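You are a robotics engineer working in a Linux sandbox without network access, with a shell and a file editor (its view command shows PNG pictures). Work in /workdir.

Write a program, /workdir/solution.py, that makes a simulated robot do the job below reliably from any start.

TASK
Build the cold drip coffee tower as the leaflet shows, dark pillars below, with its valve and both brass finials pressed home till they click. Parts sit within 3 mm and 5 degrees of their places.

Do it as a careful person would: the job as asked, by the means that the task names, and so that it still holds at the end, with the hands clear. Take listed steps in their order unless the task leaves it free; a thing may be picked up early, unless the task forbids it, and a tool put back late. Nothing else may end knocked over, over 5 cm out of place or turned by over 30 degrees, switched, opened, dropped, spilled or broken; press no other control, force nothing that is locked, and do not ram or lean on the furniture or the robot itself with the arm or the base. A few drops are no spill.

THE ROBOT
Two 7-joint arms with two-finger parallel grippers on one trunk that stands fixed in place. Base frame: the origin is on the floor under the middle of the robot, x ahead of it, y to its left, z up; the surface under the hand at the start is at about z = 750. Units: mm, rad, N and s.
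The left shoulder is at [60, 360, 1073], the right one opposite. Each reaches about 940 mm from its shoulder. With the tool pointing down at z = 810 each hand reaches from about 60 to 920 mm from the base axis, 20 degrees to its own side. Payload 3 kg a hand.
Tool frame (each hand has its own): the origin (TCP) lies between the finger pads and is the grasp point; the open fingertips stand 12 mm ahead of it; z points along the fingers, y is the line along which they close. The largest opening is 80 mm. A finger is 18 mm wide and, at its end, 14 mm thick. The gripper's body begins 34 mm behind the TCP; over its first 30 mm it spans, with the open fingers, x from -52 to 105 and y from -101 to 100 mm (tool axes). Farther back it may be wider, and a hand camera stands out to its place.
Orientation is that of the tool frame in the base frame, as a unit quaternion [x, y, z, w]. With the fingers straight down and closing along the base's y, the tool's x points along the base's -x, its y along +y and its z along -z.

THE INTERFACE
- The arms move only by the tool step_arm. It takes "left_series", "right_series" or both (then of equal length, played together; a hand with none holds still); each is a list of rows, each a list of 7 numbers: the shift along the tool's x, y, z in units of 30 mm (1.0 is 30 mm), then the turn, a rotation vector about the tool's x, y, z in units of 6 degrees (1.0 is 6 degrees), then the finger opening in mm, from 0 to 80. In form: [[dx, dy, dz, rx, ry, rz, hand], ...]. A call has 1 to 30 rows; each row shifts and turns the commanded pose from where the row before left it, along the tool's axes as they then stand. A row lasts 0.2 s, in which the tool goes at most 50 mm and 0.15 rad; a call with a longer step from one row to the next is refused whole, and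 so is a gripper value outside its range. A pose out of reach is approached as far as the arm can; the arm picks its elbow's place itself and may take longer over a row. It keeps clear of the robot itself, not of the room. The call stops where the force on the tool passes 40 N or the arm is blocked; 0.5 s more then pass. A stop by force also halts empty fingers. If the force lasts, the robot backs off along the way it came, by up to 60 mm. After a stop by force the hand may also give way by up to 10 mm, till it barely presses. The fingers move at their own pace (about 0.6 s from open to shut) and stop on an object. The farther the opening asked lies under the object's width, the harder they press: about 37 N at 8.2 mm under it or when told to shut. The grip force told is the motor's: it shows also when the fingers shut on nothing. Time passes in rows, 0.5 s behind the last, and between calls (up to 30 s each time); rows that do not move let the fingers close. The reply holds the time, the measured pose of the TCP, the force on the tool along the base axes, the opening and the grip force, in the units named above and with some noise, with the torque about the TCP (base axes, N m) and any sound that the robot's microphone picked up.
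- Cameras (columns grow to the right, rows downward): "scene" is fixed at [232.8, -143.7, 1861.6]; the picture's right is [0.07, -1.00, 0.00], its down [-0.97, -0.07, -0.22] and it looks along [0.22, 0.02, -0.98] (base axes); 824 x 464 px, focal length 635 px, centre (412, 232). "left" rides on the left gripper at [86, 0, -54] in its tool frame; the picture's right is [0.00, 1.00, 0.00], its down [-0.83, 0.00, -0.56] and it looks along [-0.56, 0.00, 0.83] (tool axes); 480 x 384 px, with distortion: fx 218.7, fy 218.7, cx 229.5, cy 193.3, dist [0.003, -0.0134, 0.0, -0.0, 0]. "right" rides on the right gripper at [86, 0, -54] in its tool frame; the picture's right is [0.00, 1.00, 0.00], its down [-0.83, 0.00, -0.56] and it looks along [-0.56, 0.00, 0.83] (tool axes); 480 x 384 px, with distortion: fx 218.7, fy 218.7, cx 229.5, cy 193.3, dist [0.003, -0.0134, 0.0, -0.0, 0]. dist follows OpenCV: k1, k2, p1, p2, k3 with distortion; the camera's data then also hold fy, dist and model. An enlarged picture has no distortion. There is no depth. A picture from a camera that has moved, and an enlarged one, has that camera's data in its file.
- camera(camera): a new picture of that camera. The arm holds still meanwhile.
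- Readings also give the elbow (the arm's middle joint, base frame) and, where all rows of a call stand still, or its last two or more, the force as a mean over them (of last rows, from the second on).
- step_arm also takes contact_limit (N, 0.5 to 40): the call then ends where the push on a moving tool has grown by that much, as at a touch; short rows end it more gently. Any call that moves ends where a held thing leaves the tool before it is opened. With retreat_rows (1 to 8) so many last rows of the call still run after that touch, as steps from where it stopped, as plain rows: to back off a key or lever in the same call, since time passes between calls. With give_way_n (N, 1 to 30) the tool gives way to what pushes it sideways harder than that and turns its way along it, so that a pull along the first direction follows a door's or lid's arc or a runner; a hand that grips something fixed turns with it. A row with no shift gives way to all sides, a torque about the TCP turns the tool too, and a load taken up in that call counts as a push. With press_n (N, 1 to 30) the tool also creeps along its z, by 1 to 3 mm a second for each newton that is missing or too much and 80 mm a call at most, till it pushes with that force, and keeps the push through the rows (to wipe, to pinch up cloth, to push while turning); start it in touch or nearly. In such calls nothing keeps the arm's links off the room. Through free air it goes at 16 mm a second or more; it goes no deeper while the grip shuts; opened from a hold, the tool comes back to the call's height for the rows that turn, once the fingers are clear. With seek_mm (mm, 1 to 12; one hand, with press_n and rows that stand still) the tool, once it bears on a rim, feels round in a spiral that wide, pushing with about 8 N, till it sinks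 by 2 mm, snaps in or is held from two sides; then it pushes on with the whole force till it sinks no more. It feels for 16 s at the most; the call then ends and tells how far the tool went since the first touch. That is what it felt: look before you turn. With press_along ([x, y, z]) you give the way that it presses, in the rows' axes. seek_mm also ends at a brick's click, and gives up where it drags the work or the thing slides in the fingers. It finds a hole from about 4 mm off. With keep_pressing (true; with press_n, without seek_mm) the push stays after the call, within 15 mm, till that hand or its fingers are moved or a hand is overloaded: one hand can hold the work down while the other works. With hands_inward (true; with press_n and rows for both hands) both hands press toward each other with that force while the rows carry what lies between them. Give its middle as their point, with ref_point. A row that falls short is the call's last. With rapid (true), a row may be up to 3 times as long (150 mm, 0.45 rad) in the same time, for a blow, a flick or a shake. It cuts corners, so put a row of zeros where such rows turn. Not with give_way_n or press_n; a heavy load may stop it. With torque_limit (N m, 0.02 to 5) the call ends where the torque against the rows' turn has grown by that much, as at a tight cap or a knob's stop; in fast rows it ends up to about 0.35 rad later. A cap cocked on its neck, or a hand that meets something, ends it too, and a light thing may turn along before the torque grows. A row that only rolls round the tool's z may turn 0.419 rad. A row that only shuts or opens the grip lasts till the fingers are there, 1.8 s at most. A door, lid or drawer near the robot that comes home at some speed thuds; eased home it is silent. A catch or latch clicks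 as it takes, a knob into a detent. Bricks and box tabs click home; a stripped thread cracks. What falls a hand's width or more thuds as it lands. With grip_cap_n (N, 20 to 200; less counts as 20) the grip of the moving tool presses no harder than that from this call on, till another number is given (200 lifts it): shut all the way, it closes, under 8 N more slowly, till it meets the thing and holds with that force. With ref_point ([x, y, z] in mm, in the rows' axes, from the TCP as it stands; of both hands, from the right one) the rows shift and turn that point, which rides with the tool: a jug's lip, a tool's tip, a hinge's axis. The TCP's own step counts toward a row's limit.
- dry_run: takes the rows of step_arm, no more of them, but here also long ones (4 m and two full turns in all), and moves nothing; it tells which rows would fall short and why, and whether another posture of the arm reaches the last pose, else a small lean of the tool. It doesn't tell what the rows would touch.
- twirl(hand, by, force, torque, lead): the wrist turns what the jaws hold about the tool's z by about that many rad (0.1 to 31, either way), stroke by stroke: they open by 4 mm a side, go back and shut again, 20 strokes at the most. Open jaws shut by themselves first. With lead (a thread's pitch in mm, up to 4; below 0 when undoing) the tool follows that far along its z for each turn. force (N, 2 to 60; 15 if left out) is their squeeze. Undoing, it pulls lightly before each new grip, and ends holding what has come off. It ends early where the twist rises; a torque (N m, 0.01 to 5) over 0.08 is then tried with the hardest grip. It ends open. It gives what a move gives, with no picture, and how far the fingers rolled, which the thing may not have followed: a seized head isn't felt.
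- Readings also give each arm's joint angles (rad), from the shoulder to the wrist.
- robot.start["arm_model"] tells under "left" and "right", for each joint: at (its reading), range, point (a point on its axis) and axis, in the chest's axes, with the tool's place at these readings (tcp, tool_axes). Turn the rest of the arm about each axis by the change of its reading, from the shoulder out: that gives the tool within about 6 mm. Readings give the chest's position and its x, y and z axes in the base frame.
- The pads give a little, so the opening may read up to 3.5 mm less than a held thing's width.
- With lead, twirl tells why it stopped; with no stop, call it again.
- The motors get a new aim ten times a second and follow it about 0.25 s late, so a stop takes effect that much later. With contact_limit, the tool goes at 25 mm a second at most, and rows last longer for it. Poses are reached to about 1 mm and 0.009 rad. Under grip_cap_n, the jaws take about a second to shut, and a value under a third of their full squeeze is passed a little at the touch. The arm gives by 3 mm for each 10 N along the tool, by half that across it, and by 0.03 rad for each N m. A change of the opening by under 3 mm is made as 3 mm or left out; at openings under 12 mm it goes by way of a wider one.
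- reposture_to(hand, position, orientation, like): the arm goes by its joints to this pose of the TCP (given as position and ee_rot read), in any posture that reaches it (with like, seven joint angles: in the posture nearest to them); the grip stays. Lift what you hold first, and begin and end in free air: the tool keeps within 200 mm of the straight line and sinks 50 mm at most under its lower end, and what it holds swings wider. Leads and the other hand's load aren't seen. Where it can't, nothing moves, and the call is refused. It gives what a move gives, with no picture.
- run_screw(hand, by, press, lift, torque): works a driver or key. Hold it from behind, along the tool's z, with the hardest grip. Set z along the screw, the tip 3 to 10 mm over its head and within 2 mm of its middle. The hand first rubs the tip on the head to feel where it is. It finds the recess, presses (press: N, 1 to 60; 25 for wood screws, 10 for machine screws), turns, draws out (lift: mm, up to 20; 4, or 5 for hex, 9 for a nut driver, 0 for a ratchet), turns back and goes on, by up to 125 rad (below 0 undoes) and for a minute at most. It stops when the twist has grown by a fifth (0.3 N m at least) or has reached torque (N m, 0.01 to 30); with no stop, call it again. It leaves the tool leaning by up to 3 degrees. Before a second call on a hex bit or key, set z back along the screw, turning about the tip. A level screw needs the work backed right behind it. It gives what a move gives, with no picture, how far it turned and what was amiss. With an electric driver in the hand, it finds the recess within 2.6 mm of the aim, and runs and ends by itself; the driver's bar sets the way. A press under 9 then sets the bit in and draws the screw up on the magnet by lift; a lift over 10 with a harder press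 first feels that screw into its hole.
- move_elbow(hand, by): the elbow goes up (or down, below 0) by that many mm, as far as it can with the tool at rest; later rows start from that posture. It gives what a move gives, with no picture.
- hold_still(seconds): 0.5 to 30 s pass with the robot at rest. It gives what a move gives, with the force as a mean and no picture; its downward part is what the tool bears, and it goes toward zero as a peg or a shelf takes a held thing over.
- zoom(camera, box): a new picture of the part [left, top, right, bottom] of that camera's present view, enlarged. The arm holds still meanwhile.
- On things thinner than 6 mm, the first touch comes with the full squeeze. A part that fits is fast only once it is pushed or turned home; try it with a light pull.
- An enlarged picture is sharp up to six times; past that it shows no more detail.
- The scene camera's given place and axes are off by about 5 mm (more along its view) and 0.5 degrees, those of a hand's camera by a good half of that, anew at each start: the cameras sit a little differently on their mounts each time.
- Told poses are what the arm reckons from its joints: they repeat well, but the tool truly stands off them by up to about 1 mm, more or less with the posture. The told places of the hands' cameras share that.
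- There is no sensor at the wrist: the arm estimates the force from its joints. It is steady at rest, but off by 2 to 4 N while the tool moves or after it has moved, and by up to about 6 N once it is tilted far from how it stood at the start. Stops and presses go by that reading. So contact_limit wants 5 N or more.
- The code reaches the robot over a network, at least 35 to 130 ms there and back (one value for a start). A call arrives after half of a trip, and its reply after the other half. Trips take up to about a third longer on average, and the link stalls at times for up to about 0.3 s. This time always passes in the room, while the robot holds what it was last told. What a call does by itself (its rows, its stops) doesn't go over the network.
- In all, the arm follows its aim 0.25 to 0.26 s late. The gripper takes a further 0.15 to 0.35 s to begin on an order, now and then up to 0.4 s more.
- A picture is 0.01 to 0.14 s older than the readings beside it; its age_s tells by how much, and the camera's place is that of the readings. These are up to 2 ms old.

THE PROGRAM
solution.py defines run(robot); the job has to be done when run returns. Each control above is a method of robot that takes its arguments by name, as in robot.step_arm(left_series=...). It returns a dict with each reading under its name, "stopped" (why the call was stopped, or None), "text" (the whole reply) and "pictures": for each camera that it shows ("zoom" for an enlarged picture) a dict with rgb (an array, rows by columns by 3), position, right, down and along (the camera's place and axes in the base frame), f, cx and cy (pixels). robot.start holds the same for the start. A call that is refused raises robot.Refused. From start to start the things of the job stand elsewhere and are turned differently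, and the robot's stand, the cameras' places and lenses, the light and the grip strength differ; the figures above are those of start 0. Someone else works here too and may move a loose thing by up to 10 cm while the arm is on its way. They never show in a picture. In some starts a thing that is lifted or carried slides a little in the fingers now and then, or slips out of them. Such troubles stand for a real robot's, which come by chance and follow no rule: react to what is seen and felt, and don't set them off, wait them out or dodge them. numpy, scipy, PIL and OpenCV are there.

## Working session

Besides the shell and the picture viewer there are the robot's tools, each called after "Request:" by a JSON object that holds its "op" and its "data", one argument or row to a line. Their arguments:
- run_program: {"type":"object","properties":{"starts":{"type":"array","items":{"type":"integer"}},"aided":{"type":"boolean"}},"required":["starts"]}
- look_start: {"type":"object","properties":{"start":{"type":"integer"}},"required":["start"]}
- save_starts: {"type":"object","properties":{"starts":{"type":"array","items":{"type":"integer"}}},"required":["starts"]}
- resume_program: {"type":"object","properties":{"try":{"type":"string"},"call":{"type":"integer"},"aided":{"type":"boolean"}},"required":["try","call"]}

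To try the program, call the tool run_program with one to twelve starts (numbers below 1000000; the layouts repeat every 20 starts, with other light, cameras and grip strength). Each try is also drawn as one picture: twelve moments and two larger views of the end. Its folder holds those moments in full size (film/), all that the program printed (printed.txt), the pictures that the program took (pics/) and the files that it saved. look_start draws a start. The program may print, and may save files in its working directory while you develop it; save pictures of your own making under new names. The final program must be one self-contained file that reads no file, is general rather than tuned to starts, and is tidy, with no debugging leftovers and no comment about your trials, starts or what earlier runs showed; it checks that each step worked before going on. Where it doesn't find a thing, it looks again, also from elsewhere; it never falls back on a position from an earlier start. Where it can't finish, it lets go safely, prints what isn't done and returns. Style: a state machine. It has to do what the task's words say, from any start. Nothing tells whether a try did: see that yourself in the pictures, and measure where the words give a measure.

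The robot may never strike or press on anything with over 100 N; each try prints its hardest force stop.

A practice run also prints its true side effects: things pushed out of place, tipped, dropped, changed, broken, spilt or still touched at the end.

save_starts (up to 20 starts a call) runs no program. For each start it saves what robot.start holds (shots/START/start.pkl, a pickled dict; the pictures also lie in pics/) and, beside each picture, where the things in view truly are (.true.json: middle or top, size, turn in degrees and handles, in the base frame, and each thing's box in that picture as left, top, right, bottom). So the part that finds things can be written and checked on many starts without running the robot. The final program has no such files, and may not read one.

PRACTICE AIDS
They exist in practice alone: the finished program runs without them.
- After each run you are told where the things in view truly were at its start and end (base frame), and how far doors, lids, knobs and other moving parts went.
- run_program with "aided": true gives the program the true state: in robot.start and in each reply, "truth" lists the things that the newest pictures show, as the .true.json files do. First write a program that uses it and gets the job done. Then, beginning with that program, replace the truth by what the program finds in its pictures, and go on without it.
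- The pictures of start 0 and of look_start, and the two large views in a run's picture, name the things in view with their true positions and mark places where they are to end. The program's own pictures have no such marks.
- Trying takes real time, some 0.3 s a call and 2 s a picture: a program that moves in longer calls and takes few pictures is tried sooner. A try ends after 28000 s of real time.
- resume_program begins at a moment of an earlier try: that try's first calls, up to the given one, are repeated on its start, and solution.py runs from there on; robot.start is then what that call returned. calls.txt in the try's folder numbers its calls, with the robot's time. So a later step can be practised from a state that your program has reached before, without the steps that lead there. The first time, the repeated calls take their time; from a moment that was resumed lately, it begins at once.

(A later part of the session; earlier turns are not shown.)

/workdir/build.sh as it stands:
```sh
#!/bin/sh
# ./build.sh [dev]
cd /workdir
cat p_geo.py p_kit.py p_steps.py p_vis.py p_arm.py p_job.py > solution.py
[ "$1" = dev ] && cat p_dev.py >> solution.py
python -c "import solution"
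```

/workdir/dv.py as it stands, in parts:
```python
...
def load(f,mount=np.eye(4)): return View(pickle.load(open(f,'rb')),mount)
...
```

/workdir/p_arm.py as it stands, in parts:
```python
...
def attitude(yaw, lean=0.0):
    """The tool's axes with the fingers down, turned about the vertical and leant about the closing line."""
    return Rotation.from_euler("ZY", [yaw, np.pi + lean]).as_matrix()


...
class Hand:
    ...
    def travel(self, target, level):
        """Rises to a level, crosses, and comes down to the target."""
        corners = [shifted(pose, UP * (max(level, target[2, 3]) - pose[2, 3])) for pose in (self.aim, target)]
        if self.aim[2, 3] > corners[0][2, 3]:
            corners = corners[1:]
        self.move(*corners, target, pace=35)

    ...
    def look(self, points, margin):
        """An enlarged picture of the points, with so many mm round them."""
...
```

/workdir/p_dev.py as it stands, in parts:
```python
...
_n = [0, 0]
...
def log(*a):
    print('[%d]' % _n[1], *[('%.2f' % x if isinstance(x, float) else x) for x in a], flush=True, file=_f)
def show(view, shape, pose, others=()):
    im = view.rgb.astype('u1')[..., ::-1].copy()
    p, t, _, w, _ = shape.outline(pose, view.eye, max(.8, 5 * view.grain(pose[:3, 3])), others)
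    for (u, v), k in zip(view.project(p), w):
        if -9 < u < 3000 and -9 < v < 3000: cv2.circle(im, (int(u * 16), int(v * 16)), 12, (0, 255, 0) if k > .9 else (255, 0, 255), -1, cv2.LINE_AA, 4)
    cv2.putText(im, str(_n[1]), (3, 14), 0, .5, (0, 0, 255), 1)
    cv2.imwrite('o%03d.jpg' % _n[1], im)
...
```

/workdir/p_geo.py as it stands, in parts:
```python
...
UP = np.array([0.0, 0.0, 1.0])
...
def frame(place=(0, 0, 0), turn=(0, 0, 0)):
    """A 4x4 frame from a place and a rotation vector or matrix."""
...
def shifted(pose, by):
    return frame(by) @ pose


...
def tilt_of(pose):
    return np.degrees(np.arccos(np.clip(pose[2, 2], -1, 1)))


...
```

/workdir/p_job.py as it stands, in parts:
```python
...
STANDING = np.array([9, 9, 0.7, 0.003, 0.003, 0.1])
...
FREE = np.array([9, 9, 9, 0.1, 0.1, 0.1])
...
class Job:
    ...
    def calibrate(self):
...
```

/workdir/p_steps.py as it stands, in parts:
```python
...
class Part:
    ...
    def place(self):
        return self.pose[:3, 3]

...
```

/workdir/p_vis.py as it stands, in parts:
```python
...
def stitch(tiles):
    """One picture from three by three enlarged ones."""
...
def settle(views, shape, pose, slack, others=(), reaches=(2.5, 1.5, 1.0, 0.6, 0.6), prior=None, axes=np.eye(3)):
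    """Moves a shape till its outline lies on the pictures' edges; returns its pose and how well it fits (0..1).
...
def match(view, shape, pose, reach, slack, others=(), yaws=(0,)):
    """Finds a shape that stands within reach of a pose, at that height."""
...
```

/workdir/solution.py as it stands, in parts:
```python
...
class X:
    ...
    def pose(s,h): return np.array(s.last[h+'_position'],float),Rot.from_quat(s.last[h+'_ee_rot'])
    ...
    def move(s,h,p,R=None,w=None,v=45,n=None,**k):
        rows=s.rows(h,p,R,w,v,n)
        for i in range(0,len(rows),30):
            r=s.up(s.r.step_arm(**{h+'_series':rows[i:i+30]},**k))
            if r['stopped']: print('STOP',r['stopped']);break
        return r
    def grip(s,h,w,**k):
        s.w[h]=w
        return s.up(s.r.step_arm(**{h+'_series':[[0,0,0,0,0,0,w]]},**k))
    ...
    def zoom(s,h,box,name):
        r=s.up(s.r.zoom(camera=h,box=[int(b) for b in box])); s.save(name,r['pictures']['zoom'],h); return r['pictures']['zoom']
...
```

```bash
cd /workdir && cat p_job.py p_dev.py
```

```text
# --------------------------------------------------------------------------
# The job
# --------------------------------------------------------------------------

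TABLE = 750.0
STANDING = np.array([9, 9, 0.7, 0.003, 0.003, 0.1])
GUIDED = np.array([2, 2, 0.1, 0.003, 0.003, 0.001])
FREE = np.array([9, 9, 9, 0.1, 0.1, 0.1])
GOOD_FIT = 0.5


class State(Enum):
    SURVEY = auto()
    CALIBRATE = auto()
    APPROACH = auto()
    GRASP = auto()
    CARRY = auto()
    SIGHT = auto()
    INSERT = auto()
    PRESS = auto()
    RELEASE = auto()
    CHECK = auto()
    FINISH = auto()
    DONE = auto()


class Plan(NamedTuple):
    """Which hand moves a part, the part's pose in its tool frame, and the tool's heading at the tower."""
    hand: Hand
    grip: np.ndarray
    heading: float
    opening: float


class Job:
    def __init__(self, robot):
        self.hands = Hand(robot, "left"), Hand(robot, "right")
        self.loose, self.built = [], []
        self.part = self.plan = self.grip = self.seat = None

    def run(self):
        state = State.SURVEY
        while state is not State.DONE:
            state = getattr(self, state.name.lower())()

    @property
    def step(self):
        return STEPS[len(self.built)]

    @property
    def hand(self):
        return self.plan.hand

    def others(self, part):
        """The parts that may hide this one."""
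        return [(p.shape, p.pose) for p in self.loose + self.built
                if p is not part and np.linalg.norm((p.place - part.place)[:2]) < 130]

    def top(self):
        return max(part.bulk[:, 2].max() for part in self.loose + self.built if part is not self.part) + 3

    def park(self, hand):
        rest = frame((410, hand.sign * 470, 1150), attitude(0))
        if np.linalg.norm(hand.pose[:3, 3] - rest[:3, 3]) > 20:
            hand.travel(rest, 1000)

    def nominal(self, step):
        """Where a step's part belongs, reckoned from the uppermost board."""
        index = max(k for k, part in enumerate(self.built) if part.kind in (foot, deck))
        return self.built[index].pose @ frame((step.x, 0, step.z - STEPS[index].z))

    # Planning

    def hover_height(self, step):
        """How far over its seat a part is held while the camera sights the seat."""
        return step.depth + (40 if step.kind in (deck, cover) else 30)

    def over_seat(self, seat, grip, aim, height):
        """The tool's pose that holds the part so far over its seat, heading as near to the aim as the part allows."""
        tool = shifted(seat, UP * height) @ inverse(grip)
        spin = wrapped(aim - heading(tool))
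        if self.step.kind is deck:
            spin = np.pi * round(spin / np.pi)
        return shifted(seat, UP * height) @ frame(turn=UP * spin) @ inverse(grip)

    def grasps(self, part):
        """The ways to take a part: a cost, and the tool's pose."""
        kind = part.kind
        if kind is deck:
            spots = [(carry(part.pose, (end * kind.aside, 0, kind.hold)), wrapped(yaw_of(part.pose) + side * np.pi / 2))
                     for end in (-1, 1) for side in (-1, 1)]
        else:
            spots = [(part.place + UP * kind.hold, yaw) for yaw in np.radians(np.arange(-90, 91, 15))]
        for place, yaw in spots:
            outward = np.linalg.norm(place - self.built[0].place) / 100
            for lean in np.radians([0, 10, 15, 20, 25, -10]):
                dip = max(0, 9 * abs(np.sin(lean)) - FINGERTIP * (1 - np.cos(lean)))
                yield abs(yaw) + 12 * abs(lean) + outward, frame(place + UP * dip, attitude(yaw, lean))

    def choose(self, part):
        """The plan that suits best for moving this part to its seat, or None."""
        step, seat = self.step, self.nominal(self.step)
        near = np.concatenate([p.bulk for p in self.loose + self.built if p is not part])
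        opening = min(80, part.kind.width + 20)
        highest = max(self.hover_height(step), self.built[-1].bulk[:, 2].max() + 10 - seat[2, 3])
        best, least = None, np.inf
        for cost, tool in sorted(self.grasps(part), key=lambda grasp: grasp[0]):
            if cost > least:
                break
            grip = inverse(tool) @ part.pose
            cost += 0.6 * max(0, 12 - clearance(tool, opening, near))
            for hand in self.hands:
                if not all(hand.reaches(shifted(tool, UP * rise)) for rise in (0, 50, 100, 150)):
                    continue
                far = max(0, np.linalg.norm(tool[:3, 3] - hand.shoulder) - 500) / 100
                for aim in np.radians([0, -30, 30, -90, 90]):
                    low, high = (self.over_seat(seat, grip, aim, height) for height in (0, highest))
                    behind = carry(low, [(0, 102, -34), (0, -102, -34), (105, 0, -34)])[:, 0].max() - self.built[0].place[0]
                    total = cost + far + 0.3 * abs(heading(low)) + max(0, behind - 70) / 10
                    if total < least and hand.reaches(low) and hand.reaches(high):
                        best, least = Plan(hand, grip, heading(low), opening), total
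        return best

    # States

    def calibrate(self):
        base = self.built[0]
        for hand in self.hands[::-1]:
            views, level = [], 1000
            for yaw, lean, distance in ((0, 0, 270), (-60, 0, 190), (-60, 20, 190), (0, 20, 190), (50, 0, 190), (0, -15, 210)):
                turn = frame(turn=attitude(hand.sign * np.radians(yaw), np.radians(lean)))
                camera = turn @ hand.camera
                tool = shifted(turn, base.place + UP * 15 - distance * camera[:3, 2] - camera[:3, 3])
                if hand.reaches(tool):
                    hand.travel(tool, level)
                    views.append(hand.look(base.bulk, 12))
                    level = 0
            pose, fit = match(views[0], FOOT, base.pose, 15, STANDING * [1, 1, 5, 1, 1, 1], yaws=np.radians([-3, 0, 3]))
            base.pose, hand.mount = calibrate(views, FOOT, frame((*pose[:2, 3], TABLE), UP * yaw_of(pose)), hand.mount)
            log(hand.side, len(views), fit, base.place, hand.mount[:3, 3], np.degrees(turn_of(hand.mount)))
            self.park(hand)
        return State.APPROACH

    def approach(self):
        if len(self.built) == len(STEPS):
            return State.FINISH
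        self.part = None
        part = max((p for p in self.loose if p.kind is self.step.kind), key=lambda p: p.place[0] - 0.3 * p.place[1])
        self.plan = self.choose(part)
        hand = self.hand
        log(part.kind.name, hand.side, np.degrees(heading(part.pose @ inverse(self.plan.grip))), 180 - tilt_of(self.plan.grip), np.degrees(self.plan.heading))
        for other in self.hands:
            if other is not hand:
                self.park(other)
        hand.opening = self.plan.opening
        hand.travel(shifted(part.pose @ inverse(self.plan.grip), UP * 60), self.top() + 35)
        view = hand.look(part.bulk, 15)
        pose, fit = match(view, part.shape, part.pose, 15, STANDING, self.others(part))
        log('hover', fit, pose[:3, 3] - part.place); show(view, part.shape, pose, self.others(part))
        part.pose, self.part = pose, part
        return State.GRASP

    def grasp(self):
        hand, part = self.hand, self.part
        tool = part.pose @ inverse(self.plan.grip)
        hand.move(shifted(tool, UP * 25), pace=8, contact_limit=10)
        if hand.go(tool, pace=4, contact_limit=8):
            log('touch', hand.pose[:3, 3] - tool[:3, 3])
            hand.move(shifted(hand.aim, UP * 1.5))
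        view = hand.look(part.bulk, 6)
        pose, fit = settle([view], part.shape, part.pose, STANDING, self.others(part))
        log('low', fit, pose[:3, 3] - part.place, 'err', (inverse(hand.pose) @ pose @ inverse(self.plan.grip))[:3, 3]); show(view, part.shape, pose)
        part.pose = pose
        hand.grip(part.kind.width - 10)
        self.grip = inverse(hand.pose) @ part.pose
        self.grip[1, 3] = self.plan.grip[1, 3]
        log('width', hand.width, part.kind.width, hand.force)
        self.loose.remove(part)
        return State.CARRY

    def carry(self):
        hand, step = self.hand, self.step
        hand.move(shifted(hand.aim, UP * 25), pace=8)
        hover = self.over_seat(self.nominal(step), self.grip, self.plan.heading, self.hover_height(step))
        hand.travel(hover, self.top() + 10 + step.kind.hold)
        return State.SIGHT

    def sight(self):
        hand, step, part = self.hand, self.step, self.part
        part.pose = hand.pose @ self.grip
        view = hand.look(part.bulk, 6)
        slack = np.array([0.5, 0.3, 0.7, 0.01, 0.03, 0.01])
        pose, fit = settle([view], part.shape, part.pose, slack, axes=hand.pose[:3, :3])
        d = pose @ inverse(part.pose)
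        log('held', fit, pose[:3, 3] - part.place, np.degrees(turn_of(d)), hand.width); show(view, part.shape, pose)
        part.pose, self.grip = pose, inverse(hand.pose) @ pose
        held = [(part.shape, part.pose)]
        board = [p for p in self.built if p.kind in (foot, deck)][-1]
        view = hand.look(board.bulk, 8)
        pose, fit = match(view, board.shape, board.pose, 6, STANDING, self.others(board) + held)
        log('board', fit, pose[:3, 3] - board.place, np.degrees(yaw_of(pose) - yaw_of(board.pose))); show(view, board.shape, pose, self.others(board) + held)
        moved = pose @ inverse(board.pose)
        for p in self.built:
            p.pose = moved @ p.pose
        self.seat = self.nominal(step)
        spots = []
        for index in step.guides:
            guide = self.built[index]
            bulk = guide.bulk
            view = hand.look(bulk[bulk[:, 2] > self.seat[2, 3] - 20], 6)
            pose, fit = settle([view], guide.shape, guide.pose, GUIDED, self.others(guide) + held, reaches=(1.5, 1.0, 0.6, 0.6))
            log('guide', fit, pose[:3, 3] - guide.place, pose[:3, 3] - self.nominal(STEPS[index])[:3, 3]); show(view, guide.shape, pose, self.others(guide) + held)
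            guide.pose = pose
            spots.append(carry(pose, UP * (self.seat[2, 3] + step.depth - pose[2, 3])))
        if spots:
            self.seat[:2, 3] = np.mean(spots, 0)[:2]
        if step.kind is deck:
            way = spots[0] - spots[1]
            self.seat = frame(self.seat[:3, 3], UP * np.arctan2(way[1], way[0]))
        return State.INSERT

    def insert(self):
        hand, step = self.hand, self.step
        seated = self.over_seat(self.seat, self.grip, heading(hand.aim), 0)
        bias = np.zeros(3)
        for height, pace in ((9, 8), (5, 3), (2.5, 3)):
            goal = self.seat[:3, 3] + UP * (step.depth + height)
            hand.move(shifted(seated, UP * (step.depth + height) + bias), pace=pace)
            miss = goal - (hand.pose @ self.grip)[:3, 3]
            bias += 0.7 * miss
            log(' miss', miss, np.degrees(turn_of(hand.pose @ inverse(seated))), hand.force)
        for height, pace in ((max(3, step.depth - 4), 1.2), (3, 2.5), (-3, 1.0)):
            stopped = hand.go(shifted(seated, UP * height + bias), pace=pace, contact_limit=7)
            log(' at', height, (hand.pose @ self.grip)[:3, 3] - self.seat[:3, 3], hand.force, 'STOP' if stopped else '')
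            if stopped:
                break
        return State.PRESS if step.clicks else State.RELEASE

    def press(self):
        hand = self.hand
        hand.press(28)
        log(' pressed', (hand.pose @ self.grip)[:3, 3] - self.seat[:3, 3], hand.force)
        hand.go(shifted(hand.aim, UP * 1), pace=2)
        log(' eased', (hand.pose @ self.grip)[:3, 3] - self.seat[:3, 3], hand.force)
        return State.RELEASE

    def release(self):
        hand, part = self.hand, self.part
        hand.grip(part.kind.width + 12)
        part.pose = self.seat
        hand.move(shifted(hand.aim, UP * 20), pace=6)
        hand.move(shifted(hand.aim, UP * 25), pace=15)
        return State.CHECK

    def check(self):
        hand, part = self.hand, self.part
        view = hand.look(part.bulk, 8)
        pose, fit = settle([view], part.shape, part.pose, np.array([2, 2, 2, .02, .02, .02]), self.others(part))
        log('check', fit, pose[:3, 3] - part.place, tilt_of(pose)); show(view, part.shape, pose, self.others(part))
        part.pose = frame((*pose[:2, 3], self.seat[2, 3]), UP * yaw_of(pose))
        self.built.append(part)
        return State.APPROACH

    def finish(self):
        for hand in self.hands:
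            self.park(hand)
        return State.DONE


def run(robot):
    Job(robot).run()


# DEV
np.set_printoptions(precision=2, suppress=True, linewidth=200)
_n = [0, 0]
import pickle, os
_f = open('log.txt' if os.getcwd() != '/workdir' else os.devnull, 'w')
def log(*a):
    print('[%d]' % _n[1], *[('%.2f' % x if isinstance(x, float) else x) for x in a], flush=True, file=_f)
def show(view, shape, pose, others=()):
    im = view.rgb.astype('u1')[..., ::-1].copy()
    p, t, _, w, _ = shape.outline(pose, view.eye, max(.8, 5 * view.grain(pose[:3, 3])), others)
    for (u, v), k in zip(view.project(p), w):
        if -9 < u < 3000 and -9 < v < 3000: cv2.circle(im, (int(u * 16), int(v * 16)), 12, (0, 255, 0) if k > .9 else (255, 0, 255), -1, cv2.LINE_AA, 4)
    cv2.putText(im, str(_n[1]), (3, 14), 0, .5, (0, 0, 255), 1)
    cv2.imwrite('o%03d.jpg' % _n[1], im)
class Counter:
    def __init__(s, r): s.r = r; s.start = r.start; s.Refused = r.Refused
    def __getattr__(s, k):
        def f(**a):
            _n[1] += 1
            r = getattr(s.r, k)(**a)
            for l in r['text'].split('\n'):
                if any(w in l.lower() for w in ('sound', 'click', 'heard', 'thud', 'press', 'seek', 'short', 'left the', 'slip', 'slid')) or (r['stopped'] and l.startswith('stopped') and 'as much as' not in l): log('   TEXT', l[:300])
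            return r
        return f
def _survey(self):
    T = self.hands[0].robot.start['truth']
    names = {'foot': foot, 'deck': deck, 'dark': dark, 'pale': pale, 'spreader': spreader, 'carafe': carafe, 'catcher': catcher, 'cylinder': cylinder, 'filter': sieve, 'water tank': tank, 'cover': cover, 'finial': finial}
    for t in T:
        for n, k in names.items():
            if n in t['name']:
                p = Part(k, frame((*t['centre'][:2], t['foot_top_z'][0]), UP * np.radians(t['yaw'])))
                (self.built if k is foot else self.loose).append(p)
                if k is spreader: self.loose.append(Part(valve, p.pose @ frame((-64, 0, 0))))
    for h in self.hands: self.park(h)
    return State.CALIBRATE
Job.survey = _survey
KINDS_ = {k.name: k for k in [s.kind for s in STEPS]}
_approach = Job.approach
def _dump(self):
    pickle.dump(dict(start={k: v for k, v in self.hands[0].robot.start.items() if k != 'truth'}, hands=[(h.aim, h.opening, h.mount) for h in self.hands], loose=[(p.kind.name, p.pose) for p in self.loose], built=[(p.kind.name, p.pose) for p in self.built]), open('st%03d.pkl' % _n[1], 'wb'))
    return _approach(self)
Job.approach = _dump
def run(robot):
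    c = Counter(robot)
    if 'arm_model' in robot.start and robot.start['t'] == 0:
        return Job(c).run()
    path = open('/workdir/resume.txt').read().strip()
    d = pickle.load(open(path, 'rb')); _n[1] = int(path[-7:-4])
    c.start = d['start']; job = Job(c)
    for h, v in zip(job.hands, d['hands']):
        h.aim, h.opening, h.mount = v; h.pose = h.aim
    job.loose, job.built = ([Part(KINDS_[n], p) for n, p in d[k]] for k in ('loose', 'built'))
    Job.survey = lambda self: State.APPROACH
    job.run()
```

```bash
cd /workdir && ls runs shots v | head -150; cat mont.py dv.py t4.py t5.py t6.py; cat start0/pics/000_scene.json | head -50
```

```text
runs:
002_start1
003_start0
004_start12
005_start0
006_start10
007_start0
008_start12
008_start15
009_start0
010_start0
011_start0
012_start101
012_start111
012_start112
012_start115
012_start118
012_start122
013_start12
013_start15
013_start2
014_start15
015_start15
016_start15
017_start15
018_start15

shots:
0
1
10
11
12
13
14
15
16
17
18
19
2
3
4
5
6
7
8
9

v:
a.png
b.png
left.png
right.png
sc0.png
sc1.png
import sys,cv2,numpy as np
# mont.py out cols scale rot files...
out,cols,sc,rot=sys.argv[1],int(sys.argv[2]),float(sys.argv[3]),int(sys.argv[4])
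ims=[]
for f in sys.argv[5:]:
    im=cv2.imread(f)
    if rot: im=im[::-1,::-1]
    im=cv2.resize(im,None,fx=sc,fy=sc,interpolation=cv2.INTER_AREA if sc<1 else cv2.INTER_CUBIC)
    cv2.putText(im,f.split('/')[-1][:-4],(3,12),0,0.45,(0,0,255),1)
    ims.append(im)
h=max(i.shape[0] for i in ims);w=max(i.shape[1] for i in ims)
W=np.zeros((h*((len(ims)+cols-1)//cols),w*cols,3),np.uint8)
for k,im in enumerate(ims): W[k//cols*h:k//cols*h+im.shape[0],k%cols*w:k%cols*w+im.shape[1]]=im
cv2.imwrite(out,W)
# dev helpers
import pickle,sys,glob,json
exec(open('/workdir/p_geo.py').read())
def camT(d): 
    M=np.stack([d['right'],d['down'],d['along']],1); u,_,vt=np.linalg.svd(M); return frame(d['position'],u@vt)
def side(f,P,H,W,sc=8,D=None):
    """rectify onto the vertical plane through P facing the camera, with grid"""
    d=pickle.load(open(f,'rb')); T=camT(d)
    if D is not None: T=T@D
    P=np.array(P,float); a=P-T[:3,3]; a[2]=0; a=unit(a); r=np.cross(a,UP)
    xs=np.arange(-W,W,1/sc); zs=np.arange(H,-6,-1/sc)
    G=P+xs[None,:,None]*r+zs[:,None,None]*UP
    c=carry(inverse(T),G.reshape(-1,3)); uv=(c[:,:2]/c[:,2:]*d['f']+[d['cx']-.5,d['cy']-.5]).reshape(len(zs),len(xs),2).astype('f4')
    im=cv2.remap(d['rgb'][...,::-1].copy(),uv[...,0],uv[...,1],cv2.INTER_CUBIC)
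    for z in range(0,int(H),5):
        y=int((H-z)*sc); 
        for x in range(-int(W)//5*5,int(W),5): cv2.circle(im,(int((x+W)*sc),y),1,(255,0,255) if x and z%10==0 or not x else (255,200,0),-1)
        if z%10==0: cv2.putText(im,str(z),(0,y),0,.4,(0,0,255))
    return im
def sheet(ims,out,cols):
    h=max(i.shape[0] for i in ims);w=max(i.shape[1] for i in ims)
    W=np.zeros((h*((len(ims)+cols-1)//cols),w*cols,3),np.uint8)
    for k,im in enumerate(ims): W[k//cols*h:k//cols*h+im.shape[0],k%cols*w:k%cols*w+im.shape[1]]=im
    cv2.imwrite(out,W)
exec(open('/workdir/p_kit.py').read()); exec(open('/workdir/p_vis.py').read())
def load(f,mount=np.eye(4)): return View(pickle.load(open(f,'rb')),mount)
def draw(view,shape,pose,others=(),sc=1,im=None,txt=''):
    if im is None: im=cv2.resize(view.rgb.astype('u1')[...,::-1].copy(),None,fx=sc,fy=sc,interpolation=cv2.INTER_CUBIC)
    p,t,_,w,_=shape.outline(pose,view.eye,max(.8,5*view.grain(pose[:3,3])),others)
    for (u,v),k in zip((view.project(p)+.5)*sc-.5,w):
        if -9<u<3000 and -9<v<3000: cv2.circle(im,(int(u*16),int(v*16)),12,(0,255,0) if k>.9 else (255,0,255),-1,cv2.LINE_AA,4)
    cv2.putText(im,txt,(3,14),0,.5,(0,0,255),1)
    return im
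def stand(x,y,z,yaw=0): return frame((x,y,z),UP*np.radians(yaw))
from scipy.spatial import cKDTree
def dimfit(build,dims,groups,mounts,fitmount=False,iters=(1.5,1.0,.7,.5,.5),sig=1.5,perview=0.25,zs=.3):
    """groups: list of dict(pose,views=[(view,hand)],others); dims: dict"""
    names=list(dims); d0=np.array([dims[n] for n in names],float); d=d0.copy(); hands=list(mounts)
    nv=sum(len(g['views']) for g in groups)
    for g in groups: g['z0']=g['pose'][2,3]; g['off']=[np.zeros(3) for v in g['views']]
    for reach in iters:
        N=len(d)+6*len(hands)+6*len(groups)+3*nv; A=np.zeros((N,N)); b=np.zeros(N)
        sh=build(**dict(zip(names,d))); shs=[build(**dict(zip(names,d+.05*e))) for e in np.eye(len(d))]
        k=len(d)+6*len(hands)+6*len(groups); fits=[]
        def prior(i,s,val): A[i,i]+=1/s**2; b[i]-=val/s**2
        for i in range(len(d)): prior(i,sig,d[i]-d0[i])
        for hi,h in enumerate(hands):
            m=np.r_[mounts[h][:3,3],turn_of(mounts[h])]
            for j in range(6): prior(len(d)+6*hi+j,*(((4,.01)[j//3],m[j]) if fitmount else (1e-5,0)))
        for gi,g in enumerate(groups):
            o=len(d)+6*len(hands)+6*gi; t=np.cross(UP,g['pose'][:3,2]); ts=g.get('ts',.002)
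            for j,(s,v) in enumerate(((50,0),(50,0),(g.get('zs',zs),g['pose'][2,3]-g['z0']),(ts,t[0]),(ts,t[1]),(.5,0))): prior(o+j,s,v)
            for vi,(v,h) in enumerate(g['views']):
                v.remount(mounts[h]); pose=shifted(g['pose'],g['off'][vi]); oth=g.get('others',())
                P,W,off,tr,f=edge_matches(v,sh,pose,reach,oth); fits.append(f)
                J=np.zeros((len(P),N)); 
                if len(P):
                  tt=np.cross(W,unit(P-v.eye))
                  for i,s2 in enumerate(shs):
                    Q=s2.outline(pose,v.eye,max(.8,5*v.grain(pose[:3,3])),oth)[0]
                    dist,ix=cKDTree(Q).query(P); dd=np.sum((Q[ix]-P)*W,1)/.05
                    J[:,i]=np.where((dist<1.5)&(abs(dd)<1.6),dd,0)
                own=W@v.pose[:3,:3]; hi=hands.index(h)
                J[:,len(d)+6*hi:len(d)+6*hi+6]=np.hstack([-own,-np.cross(v.local(P),own)])
                J[:,o:o+6]=np.hstack([W,np.cross(P-pose[:3,3],W)]); J[:,k:k+3]=W
                A+=4*J.T@(J*tr[:,None]); b+=4*J.T@(tr*off)
                for j in range(3): prior(k+j,perview,g['off'][vi][j])
                k+=3
        s=np.linalg.solve(A,b); d+=s[:len(d)]; sd=np.sqrt(np.diag(np.linalg.inv(A)))
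        for hi,h in enumerate(hands): q=s[len(d)+6*hi:][:6]; mounts[h]=mounts[h]@frame(q[:3],q[3:])
        k=len(d)+6*len(hands)+6*len(groups)
        for gi,g in enumerate(groups):
            q=s[len(d)+6*len(hands)+6*gi:][:6]; g['pose']=frame(g['pose'][:3,3]+q[:3],frame(turn=q[3:])[:3,:3]@g['pose'][:3,:3])
            for vi in range(len(g['views'])): g['off'][vi]+=s[k:k+3]; k+=3
    print(' '.join(f'{n}={x:.2f}({e:.2f})' for n,x,e in zip(names,d,sd)),'| fit',np.round(fits,2))
    for g in groups: print('  pose',g['pose'][:3,3].round(2),'yaw %.2f tilt %.2f'%(np.degrees(yaw_of(g['pose'])),tilt_of(g['pose'])),'off rms',np.std(g['off'],0).round(2))
    return build(**dict(zip(names,d)))
from dv import *
def rect(f,P,a,b,W,H0,H1,sc,tick):
    d=pickle.load(open(f,'rb')); T=camT(d)
    xs=np.arange(-W,W,1/sc); zs=np.arange(H1,H0,-1/sc)
    G=P+xs[None,:,None]*a+zs[:,None,None]*b
    c=carry(inverse(T),G.reshape(-1,3)); uv=(c[:,:2]/c[:,2:]*d['f']+[d['cx']-.5,d['cy']-.5]).reshape(len(zs),len(xs),2).astype('f4')
    im=cv2.remap(d['rgb'][...,::-1].copy(),uv[...,0],uv[...,1],cv2.INTER_CUBIC)
    for z in range(H0//tick*tick,H1,tick):
        y=int((H1-z)*sc)
        for x in range(-W//tick*tick,W,tick): cv2.circle(im,(int((x+W)*sc),y),1,(255,0,255) if x and z else (255,200,0),-1)
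        cv2.putText(im,str(z),(0,y),0,.35,(0,0,255))
    return im
from dv import *
import os
def tiles(run):
    out=[]
    for f in sorted(glob.glob(run+'/pics/*_zoom.json')):
        d=json.load(open(f)); d['rgb']=cv2.imread(f[:-4]+'png')[...,::-1].copy(); out.append(d)
    return out
if __name__=='__main__':
  for r in sorted(glob.glob('runs/012_*')):
    t=tiles(r)
    for k,h in enumerate(('left','right')):
        p=stitch(t[9*k:9*k+9]); pickle.dump(p,open(f'{r}/pan_{h}.pkl','wb')); cv2.imwrite(f'{r}/pan_{h}.png',p['rgb'][...,::-1])
    print(r,[(t['name'],t['centre'],t['size'],t['yaw']) for t in pickle.load(open(r+'/truth.pkl','rb')) if 'tray' in t['name'] or 'valve' in t['name']], len(pickle.load(open(r+'/truth.pkl','rb'))))
from dv import *
from t4 import rect
ims=[]
ims.append(rect('runs/012_start111/pan_left.pkl',np.array([394.5,412,760.]),np.array([0,-1.,0]),np.array([1.,0,0]),180,-130,130,3,20))
ims.append(rect('runs/012_start111/pan_right.pkl',np.array([384.5,-187,760.]),np.array([0,-1.,0]),np.array([1.,0,0]),180,-130,130,3,20))
sheet(ims,'v/a.png',1)
{"position": [232.8, -143.7, 1861.6], "right": [0.0711, -0.9975, 0.0], "down": [-0.9737, -0.0694, -0.2171], "along": [0.2165, 0.0154, -0.9762], "f": 635.1, "cx": 412.0, "cy": 232.0, "age_s": 0.084}
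```

View /workdir/start0/pics/000_scene.png

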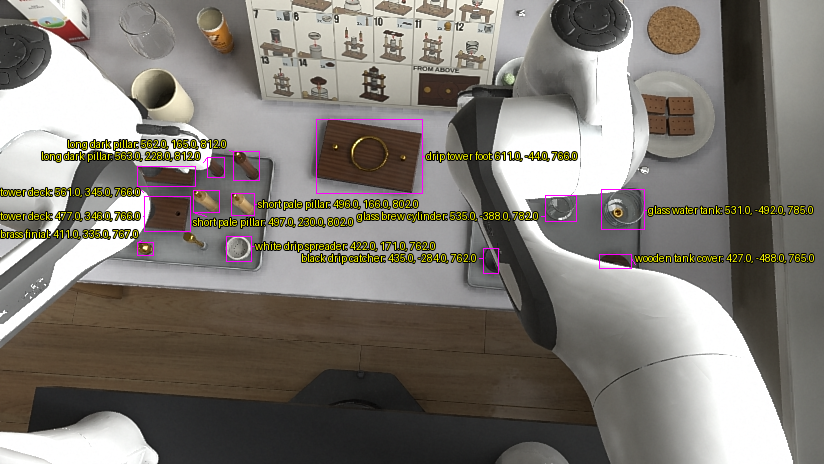

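```bash
cd /workdir && cat tab.py; python - <<'E'
import pickle,glob,numpy as np
np.set_printoptions(precision=0,suppress=True,linewidth=220)
for r in sorted(glob.glob('runs/012_*')):
    T=pickle.load(open(r+'/truth.pkl','rb'))
    print(r)
    for t in T: print('   ',t['name'],np.array(t['centre']),t['size'],round(t['yaw']))
    break
E
ls runs/012_start101 runs/012_start101/pics | head -60
```

```text
import json,pickle,numpy as np
for s in range(20):
    d=pickle.load(open(f'shots/{s}/start.pkl','rb'))
    T=json.load(open(f'shots/{s}/pics/000_scene.true.json'))['things']
    print(s,d['left_position'],d['right_position'],d['chest position'],[round(float(d['pictures'][c]['f'])) for c in ('scene','left','right')], len(T))
    print('   ',' '.join('%s(%d,%d,%d|%d)'%(t['name'].split()[-1][:4],*t['centre'],t['yaw']) for t in T))
    if s<3: print([ (t['name'],t['size']) for t in T])
runs/012_start101
    drip tower foot [ 511. -105.  766.] [176.0, 112.0, 32.0] -98
    tower deck [463. 278. 766.] [152.0, 57.0, 10.0] -90
    tower deck [379. 278. 766.] [152.0, 57.0, 10.0] -90
    long dark pillar [467. 162. 812.] [22.0, 22.0, 116.0] -90
    long dark pillar [467.  98. 812.] [22.0, 22.0, 116.0] -90
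    short pale pillar [401. 162. 802.] [22.0, 22.0, 96.0] -90
    short pale pillar [401.  98. 802.] [22.0, 22.0, 96.0] -90
    white drip spreader [327. 102. 762.] [42.0, 42.0, 16.0] -90
    glass carafe [ 432. -283.  786.] [58.0, 58.0, 64.0] -87
    black drip catcher [ 328. -289.  762.] [50.0, 50.0, 16.0] -87
    glass brew cylinder [ 437. -383.  782.] [50.0, 50.0, 56.0] -87
    steel coffee filter [ 333. -389.  778.] [42.0, 42.0, 49.0] -87
    glass water tank [ 442. -487.  785.] [62.0, 62.0, 62.0] -87
    wooden tank cover [ 338. -492.  765.] [62.0, 62.0, 23.0] -87
    brass finial [313. 328. 767.] [21.0, 21.0, 27.0] -90
    brass finial [313. 266. 767.] [21.0, 21.0, 27.0] -90
runs/012_start101:
calls.txt
film
film.png
pan_left.pkl
pan_left.png
pan_right.pkl
pan_right.png
pics
printed.txt
solution.py
truth.pkl

runs/012_start101/pics:
000_left.json
000_left.png
000_right.json
000_right.png
000_scene.json
000_scene.png
005_zoom.json
005_zoom.png
006_zoom.json
006_zoom.png
007_zoom.json
007_zoom.png
008_zoom.json
008_zoom.png
009_zoom.json
009_zoom.png
010_zoom.json
010_zoom.png
011_zoom.json
011_zoom.png
012_zoom.json
012_zoom.png
013_zoom.json
013_zoom.png
017_zoom.json
017_zoom.png
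018_zoom.json
018_zoom.png
019_zoom.json
019_zoom.png
020_zoom.json
020_zoom.png
021_zoom.json
021_zoom.png
022_zoom.json
022_zoom.png
023_zoom.json
023_zoom.png
024_zoom.json
024_zoom.png
025_zoom.json
025_zoom.png
```

```bash
cd /workdir && python - <<'E'
import pickle,glob,json,numpy as np
np.set_printoptions(precision=0,suppress=True,linewidth=220)
for s in range(20):
    T={}
    for f in glob.glob(f'shots/{s}/pics/*.true.json'):
        d=json.load(open(f))
        d=d if isinstance(d,list) else d.get('things',d)
        for t in d: T[(t['name'],tuple(np.round(t.get('centre',t.get('middle',[0,0,0])))))]=t
    p=pickle.load(open(f'shots/{s}/start.pkl','rb'))
    sc=p['pictures']['scene']
    xs=[k[1] for k in T if 'foot' not in k[0] and 'leaflet' not in k[0]]
    ft=[(k[1],round(T[k]['yaw'])) for k in T if 'foot' in k[0]]
    xs=np.array(xs)
    print(s,len(T),'foot',ft,'x',xs[:,0].min(),xs[:,0].max(),'y',xs[:,1].min(),xs[:,1].max(),'scene',np.array(sc['position']),sc['rgb'].shape[:2],round(sc['f']), 'L',np.array(p['left_position']),'R',np.array(p['right_position']))
E
```

```text
0 16 foot [((np.float64(611.0), np.float64(-44.0), np.float64(766.0)), -96)] x 411.0 563.0 y -492.0 397.0 scene [ 233. -144. 1862.] (464, 824) 635 L [ 473.  215. 1080.] R [ 541. -283. 1081.]
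1 16 foot [((np.float64(511.0), np.float64(-105.0), np.float64(766.0)), -98)] x 313.0 467.0 y -492.0 328.0 scene [ 160.  -34. 1842.] (464, 824) 637 L [ 541.  182. 1084.] R [ 540. -272. 1025.]
2 16 foot [((np.float64(649.0), np.float64(-49.0), np.float64(766.0)), 2)] x 448.0 607.0 y -406.0 452.0 scene [-108. 1315. 1845.] (464, 824) 637 L [ 473.  238. 1069.] R [ 660. -228.  993.]
3 16 foot [((np.float64(500.0), np.float64(-45.0), np.float64(766.0)), -90)] x 305.0 462.0 y -440.0 353.0 scene [  30.   25. 1788.] (464, 824) 637 L [ 537.  254. 1050.] R [ 583. -345. 1055.]
4 16 foot [((np.float64(500.0), np.float64(-95.0), np.float64(766.0)), -90)] x 303.0 455.0 y -455.0 333.0 scene [ 109.  674. 1404.] (464, 824) 469 L [ 505.  119. 1076.] R [ 571. -337. 1017.]
5 16 foot [((np.float64(663.0), np.float64(0.0), np.float64(766.0)), -87)] x 444.0 596.0 y -418.0 424.0 scene [  21. -648. 1411.] (464, 824) 632 L [ 500.  240. 1014.] R [ 593. -283.  998.]
6 16 foot [((np.float64(602.0), np.float64(-66.0), np.float64(766.0)), -73)] x 404.0 559.0 y -470.0 384.0 scene [  81. -152. 1795.] (464, 824) 603 L [ 555.  174. 1082.] R [ 621. -270. 1025.]
7 16 foot [((np.float64(600.0), np.float64(55.0), np.float64(766.0)), -90)] x 399.0 562.0 y -357.0 455.0 scene [ 286. -631. 1536.] (464, 824) 516 L [ 474.  284. 1076.] R [ 645. -211. 1089.]
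8 16 foot [((np.float64(506.0), np.float64(-2.0), np.float64(766.0)), -112)] x 313.0 467.0 y -443.0 428.0 scene [ 152.   17. 1864.] (464, 824) 637 L [ 580.  272. 1029.] R [ 552. -250. 1015.]
9 16 foot [((np.float64(612.0), np.float64(-51.0), np.float64(766.0)), -81)] x 395.0 559.0 y -446.0 356.0 scene [ 232.   86. 1818.] (464, 824) 540 L [646. 234. 996.] R [ 554. -278. 1058.]
10 16 foot [((np.float64(658.0), np.float64(-1.0), np.float64(766.0)), -95)] x 455.0 608.0 y -450.0 420.0 scene [ -40. 1341. 1801.] (464, 824) 637 L [ 482.  230. 1065.] R [ 523. -159. 1098.]
11 16 foot [((np.float64(506.0), np.float64(96.0), np.float64(766.0)), -89)] x 313.0 467.0 y -290.0 528.0 scene [ 148.  159. 1835.] (464, 824) 633 L [ 548.  416. 1018.] R [ 612.  -23. 1063.]
12 16 foot [((np.float64(711.0), np.float64(-49.0), np.float64(766.0)), -104)] x 491.0 658.0 y -439.0 366.0 scene [ 257.  -28. 1808.] (464, 824) 637 L [ 581.  276. 1100.] R [ 625. -302. 1091.]
13 16 foot [((np.float64(550.0), np.float64(5.0), np.float64(766.0)), -90)] x 355.0 506.0 y -404.0 400.0 scene [ -28.  722. 1280.] (464, 824) 564 L [ 519.  230. 1008.] R [ 582. -279. 1071.]
14 16 foot [((np.float64(645.0), np.float64(4.0), np.float64(766.0)), -93)] x 443.0 612.0 y -404.0 391.0 scene [ 109. -184. 2127.] (464, 824) 637 L [ 616.  261. 1088.] R [ 484. -192. 1077.]
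15 16 foot [((np.float64(500.0), np.float64(55.0), np.float64(766.0)), -90)] x 294.0 455.0 y -330.0 485.0 scene [ -49.    4. 2142.] (464, 824) 637 L [ 488.  317. 1078.] R [ 593. -124. 1049.]
16 16 foot [((np.float64(550.0), np.float64(5.0), np.float64(766.0)), -90)] x 356.0 507.0 y -439.0 469.0 scene [  38.   87. 1823.] (464, 824) 637 L [ 548.  350. 1082.] R [ 645. -250. 1006.]
17 16 foot [((np.float64(508.0), np.float64(49.0), np.float64(766.0)), -108)] x 313.0 467.0 y -346.0 478.0 scene [ 114.   44. 1834.] (464, 824) 637 L [ 540.  410. 1029.] R [ 570. -134. 1052.]
18 16 foot [((np.float64(601.0), np.float64(100.0), np.float64(766.0)), -96)] x 400.0 550.0 y -285.0 535.0 scene [  36.  885. 1250.] (464, 824) 558 L [ 506.  408. 1008.] R [ 407.  -50. 1052.]
19 16 foot [((np.float64(496.0), np.float64(-99.0), np.float64(766.0)), -86)] x 313.0 467.0 y -468.0 328.0 scene [  56. -762. 1431.] (464, 824) 493 L [ 664.  162. 1083.] R [ 469. -300. 1044.]
```

```bash
cd /workdir && python mont.py v/a.png 2 0.6 1 runs/012_start101/pan_left.png runs/012_start101/pan_right.png runs/012_start112/pan_left.png runs/012_start112/pan_right.png; cat runs/012_start101/solution.py | tail -30; sed -n 1,60p runs/011_start0/log.txt
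```

```text
                (self.built if k is foot else self.loose).append(p)
                if k is spreader: self.loose.append(Part(valve, p.pose @ frame((-64, 0, 0))))
    for h in self.hands: self.park(h)
    return State.CALIBRATE
Job.survey = _survey
def run(robot):
    Job(Counter(robot)).run()
def run(robot):
    import pickle
    seen={}
    class R(Counter):
        def __getattr__(s,k):
            def f(**a):
                r=getattr(s.r,k)(**a)
                for t in r.get('truth') or []: seen[(t['name'],tuple(t['centre']))]=t
                if k=='zoom': tiles.append(r['pictures']['zoom'])
                return r
            return f
    job=Job(R(robot))
    for t in robot.start['truth']: seen[(t['name'],tuple(t['centre']))]=t
    for h in job.hands: job.park(h)
    for h in job.hands:
        tiles=[]
        h.travel(frame((400,h.sign*290,1100),attitude(0,.35)),1100)
        v=h.panorama()
        print([(t['f'],t['cx'],t['cy']) for t in tiles])
        rgb = np.vstack([np.hstack([tile["rgb"] for tile in tiles[k:k + 3]]) for k in (0, 3, 6)])
        pickle.dump({**tiles[0],'rgb':rgb},open('pan_'+h.side+'.pkl','wb')); cv2.imwrite('pan_'+h.side+'.png',rgb[...,::-1])
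        job.park(h)
    pickle.dump(list(seen.values()),open('truth.pkl','wb'))sed: can't read runs/011_start0/log.txt: No such file or directory
```

View /workdir/v/a.png

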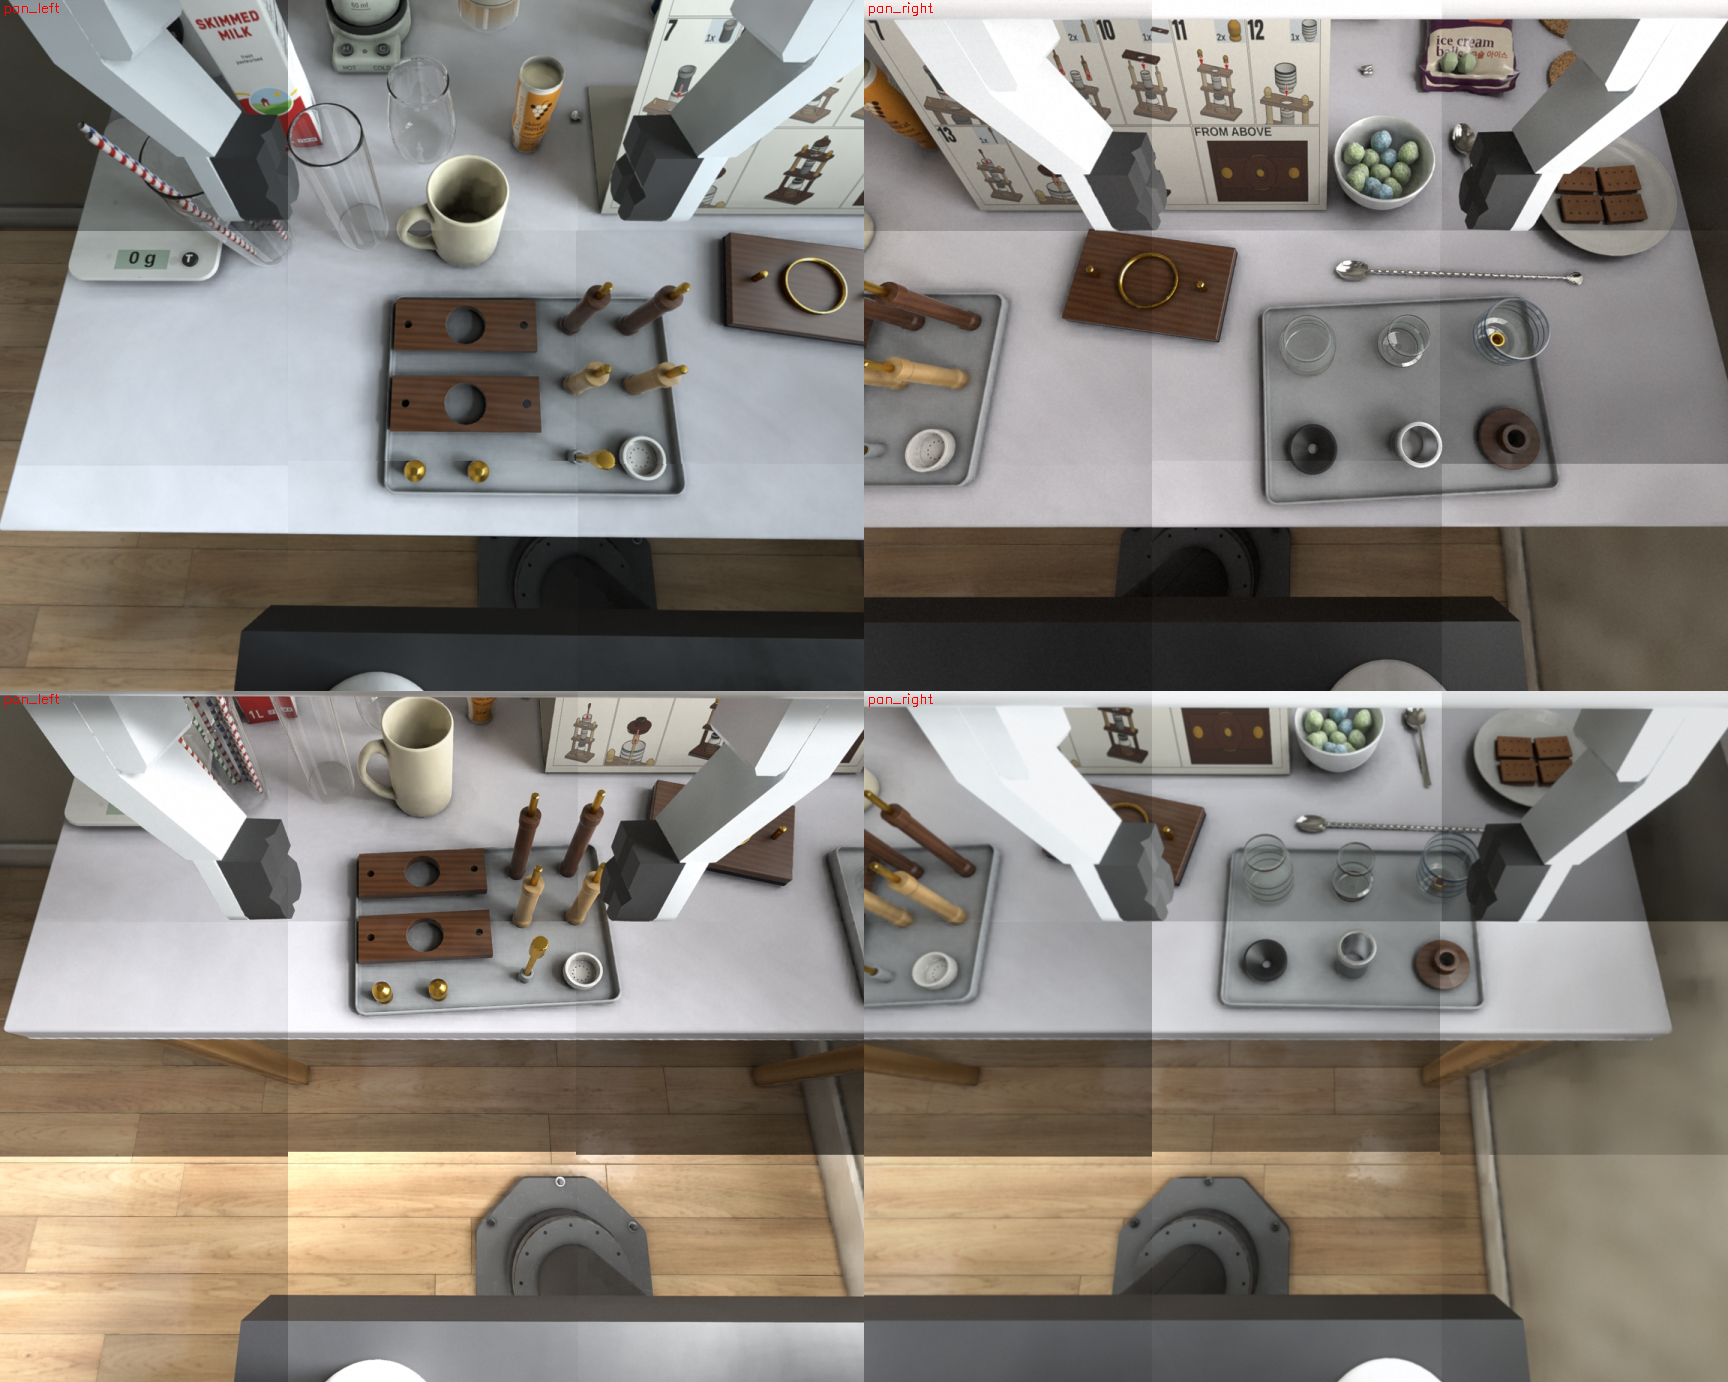

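```bash
cd /workdir && ./build.sh dev && cat >> solution.py <<'E'

def run(robot):
    seen={}
    class R(Counter):
        def __getattr__(s,k):
            def f(**a):
                _n[1]+=1
                r=getattr(s.r,k)(**a)
                for t in r.get('truth') or []: seen.setdefault((t['name'],tuple(np.round(np.array(t['centre'])/20))),t)
                return r
            return f
    job=Job(R(robot))
    for t in robot.start['truth']: seen[(t['name'],tuple(np.round(np.array(t['centre'])/20)))]=t
    for h in job.hands: h.travel(frame((330,h.sign*270,1080),attitude(0)),1080)
    for h in job.hands:
        tiles = [h.zoom(h.size * [column, row] / 3, h.size / 3) for row in range(3) for column in range(3)]
        p=stitch(tiles); pickle.dump(p,open('pan_'+h.side+'.pkl','wb')); cv2.imwrite('pan_'+h.side+'.png',p['rgb'][...,::-1])
    pickle.dump(list(seen.values()),open('truth.pkl','wb'))
    robot.start['truth']=list(seen.values())
    job.survey(); job.calibrate()
    rng=np.random.default_rng(1)
    h=job.hands[1]; part=[p for p in job.loose if p.kind is carafe][0]
    h.opening=78
    HOLD=32.5
    h.travel(frame(part.place+UP*(HOLD+60),attitude(0)),950)
    v=h.look(part.bulk,15); part.pose,fit=match(v,part.shape,part.pose,15,STANDING)
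    home=part.place.copy()
    h.move(frame(part.place+UP*HOLD,attitude(0)),pace=5)
    for i in range(90):
        yaw=np.radians(rng.uniform(-16,16)); off=np.r_[rng.uniform(-1,1,2),rng.uniform(-.5,1)]
        h.move(frame(np.r_[part.place[:2],754+HOLD]+off,attitude(yaw)),pace=5)
        h.grip(48); w=h.width
        h.grip(78)
        v=h.look(part.bulk,15); pose,fit=settle([v],part.shape,part.pose,FREE)
        log(i,np.degrees(yaw),off,w,fit,pose[:3,3]-part.place,tilt_of(pose))
        if fit<.5 or np.linalg.norm(pose[:3,3]-part.place)>4: show(v,part.shape,pose); print('STUCK',i); return
        part.pose=frame(np.r_[pose[:2,3],754])
    print('no stick')
    h.move(shifted(h.aim,UP*120))
E
python -c "import solution"
```

```text
(no output)
```

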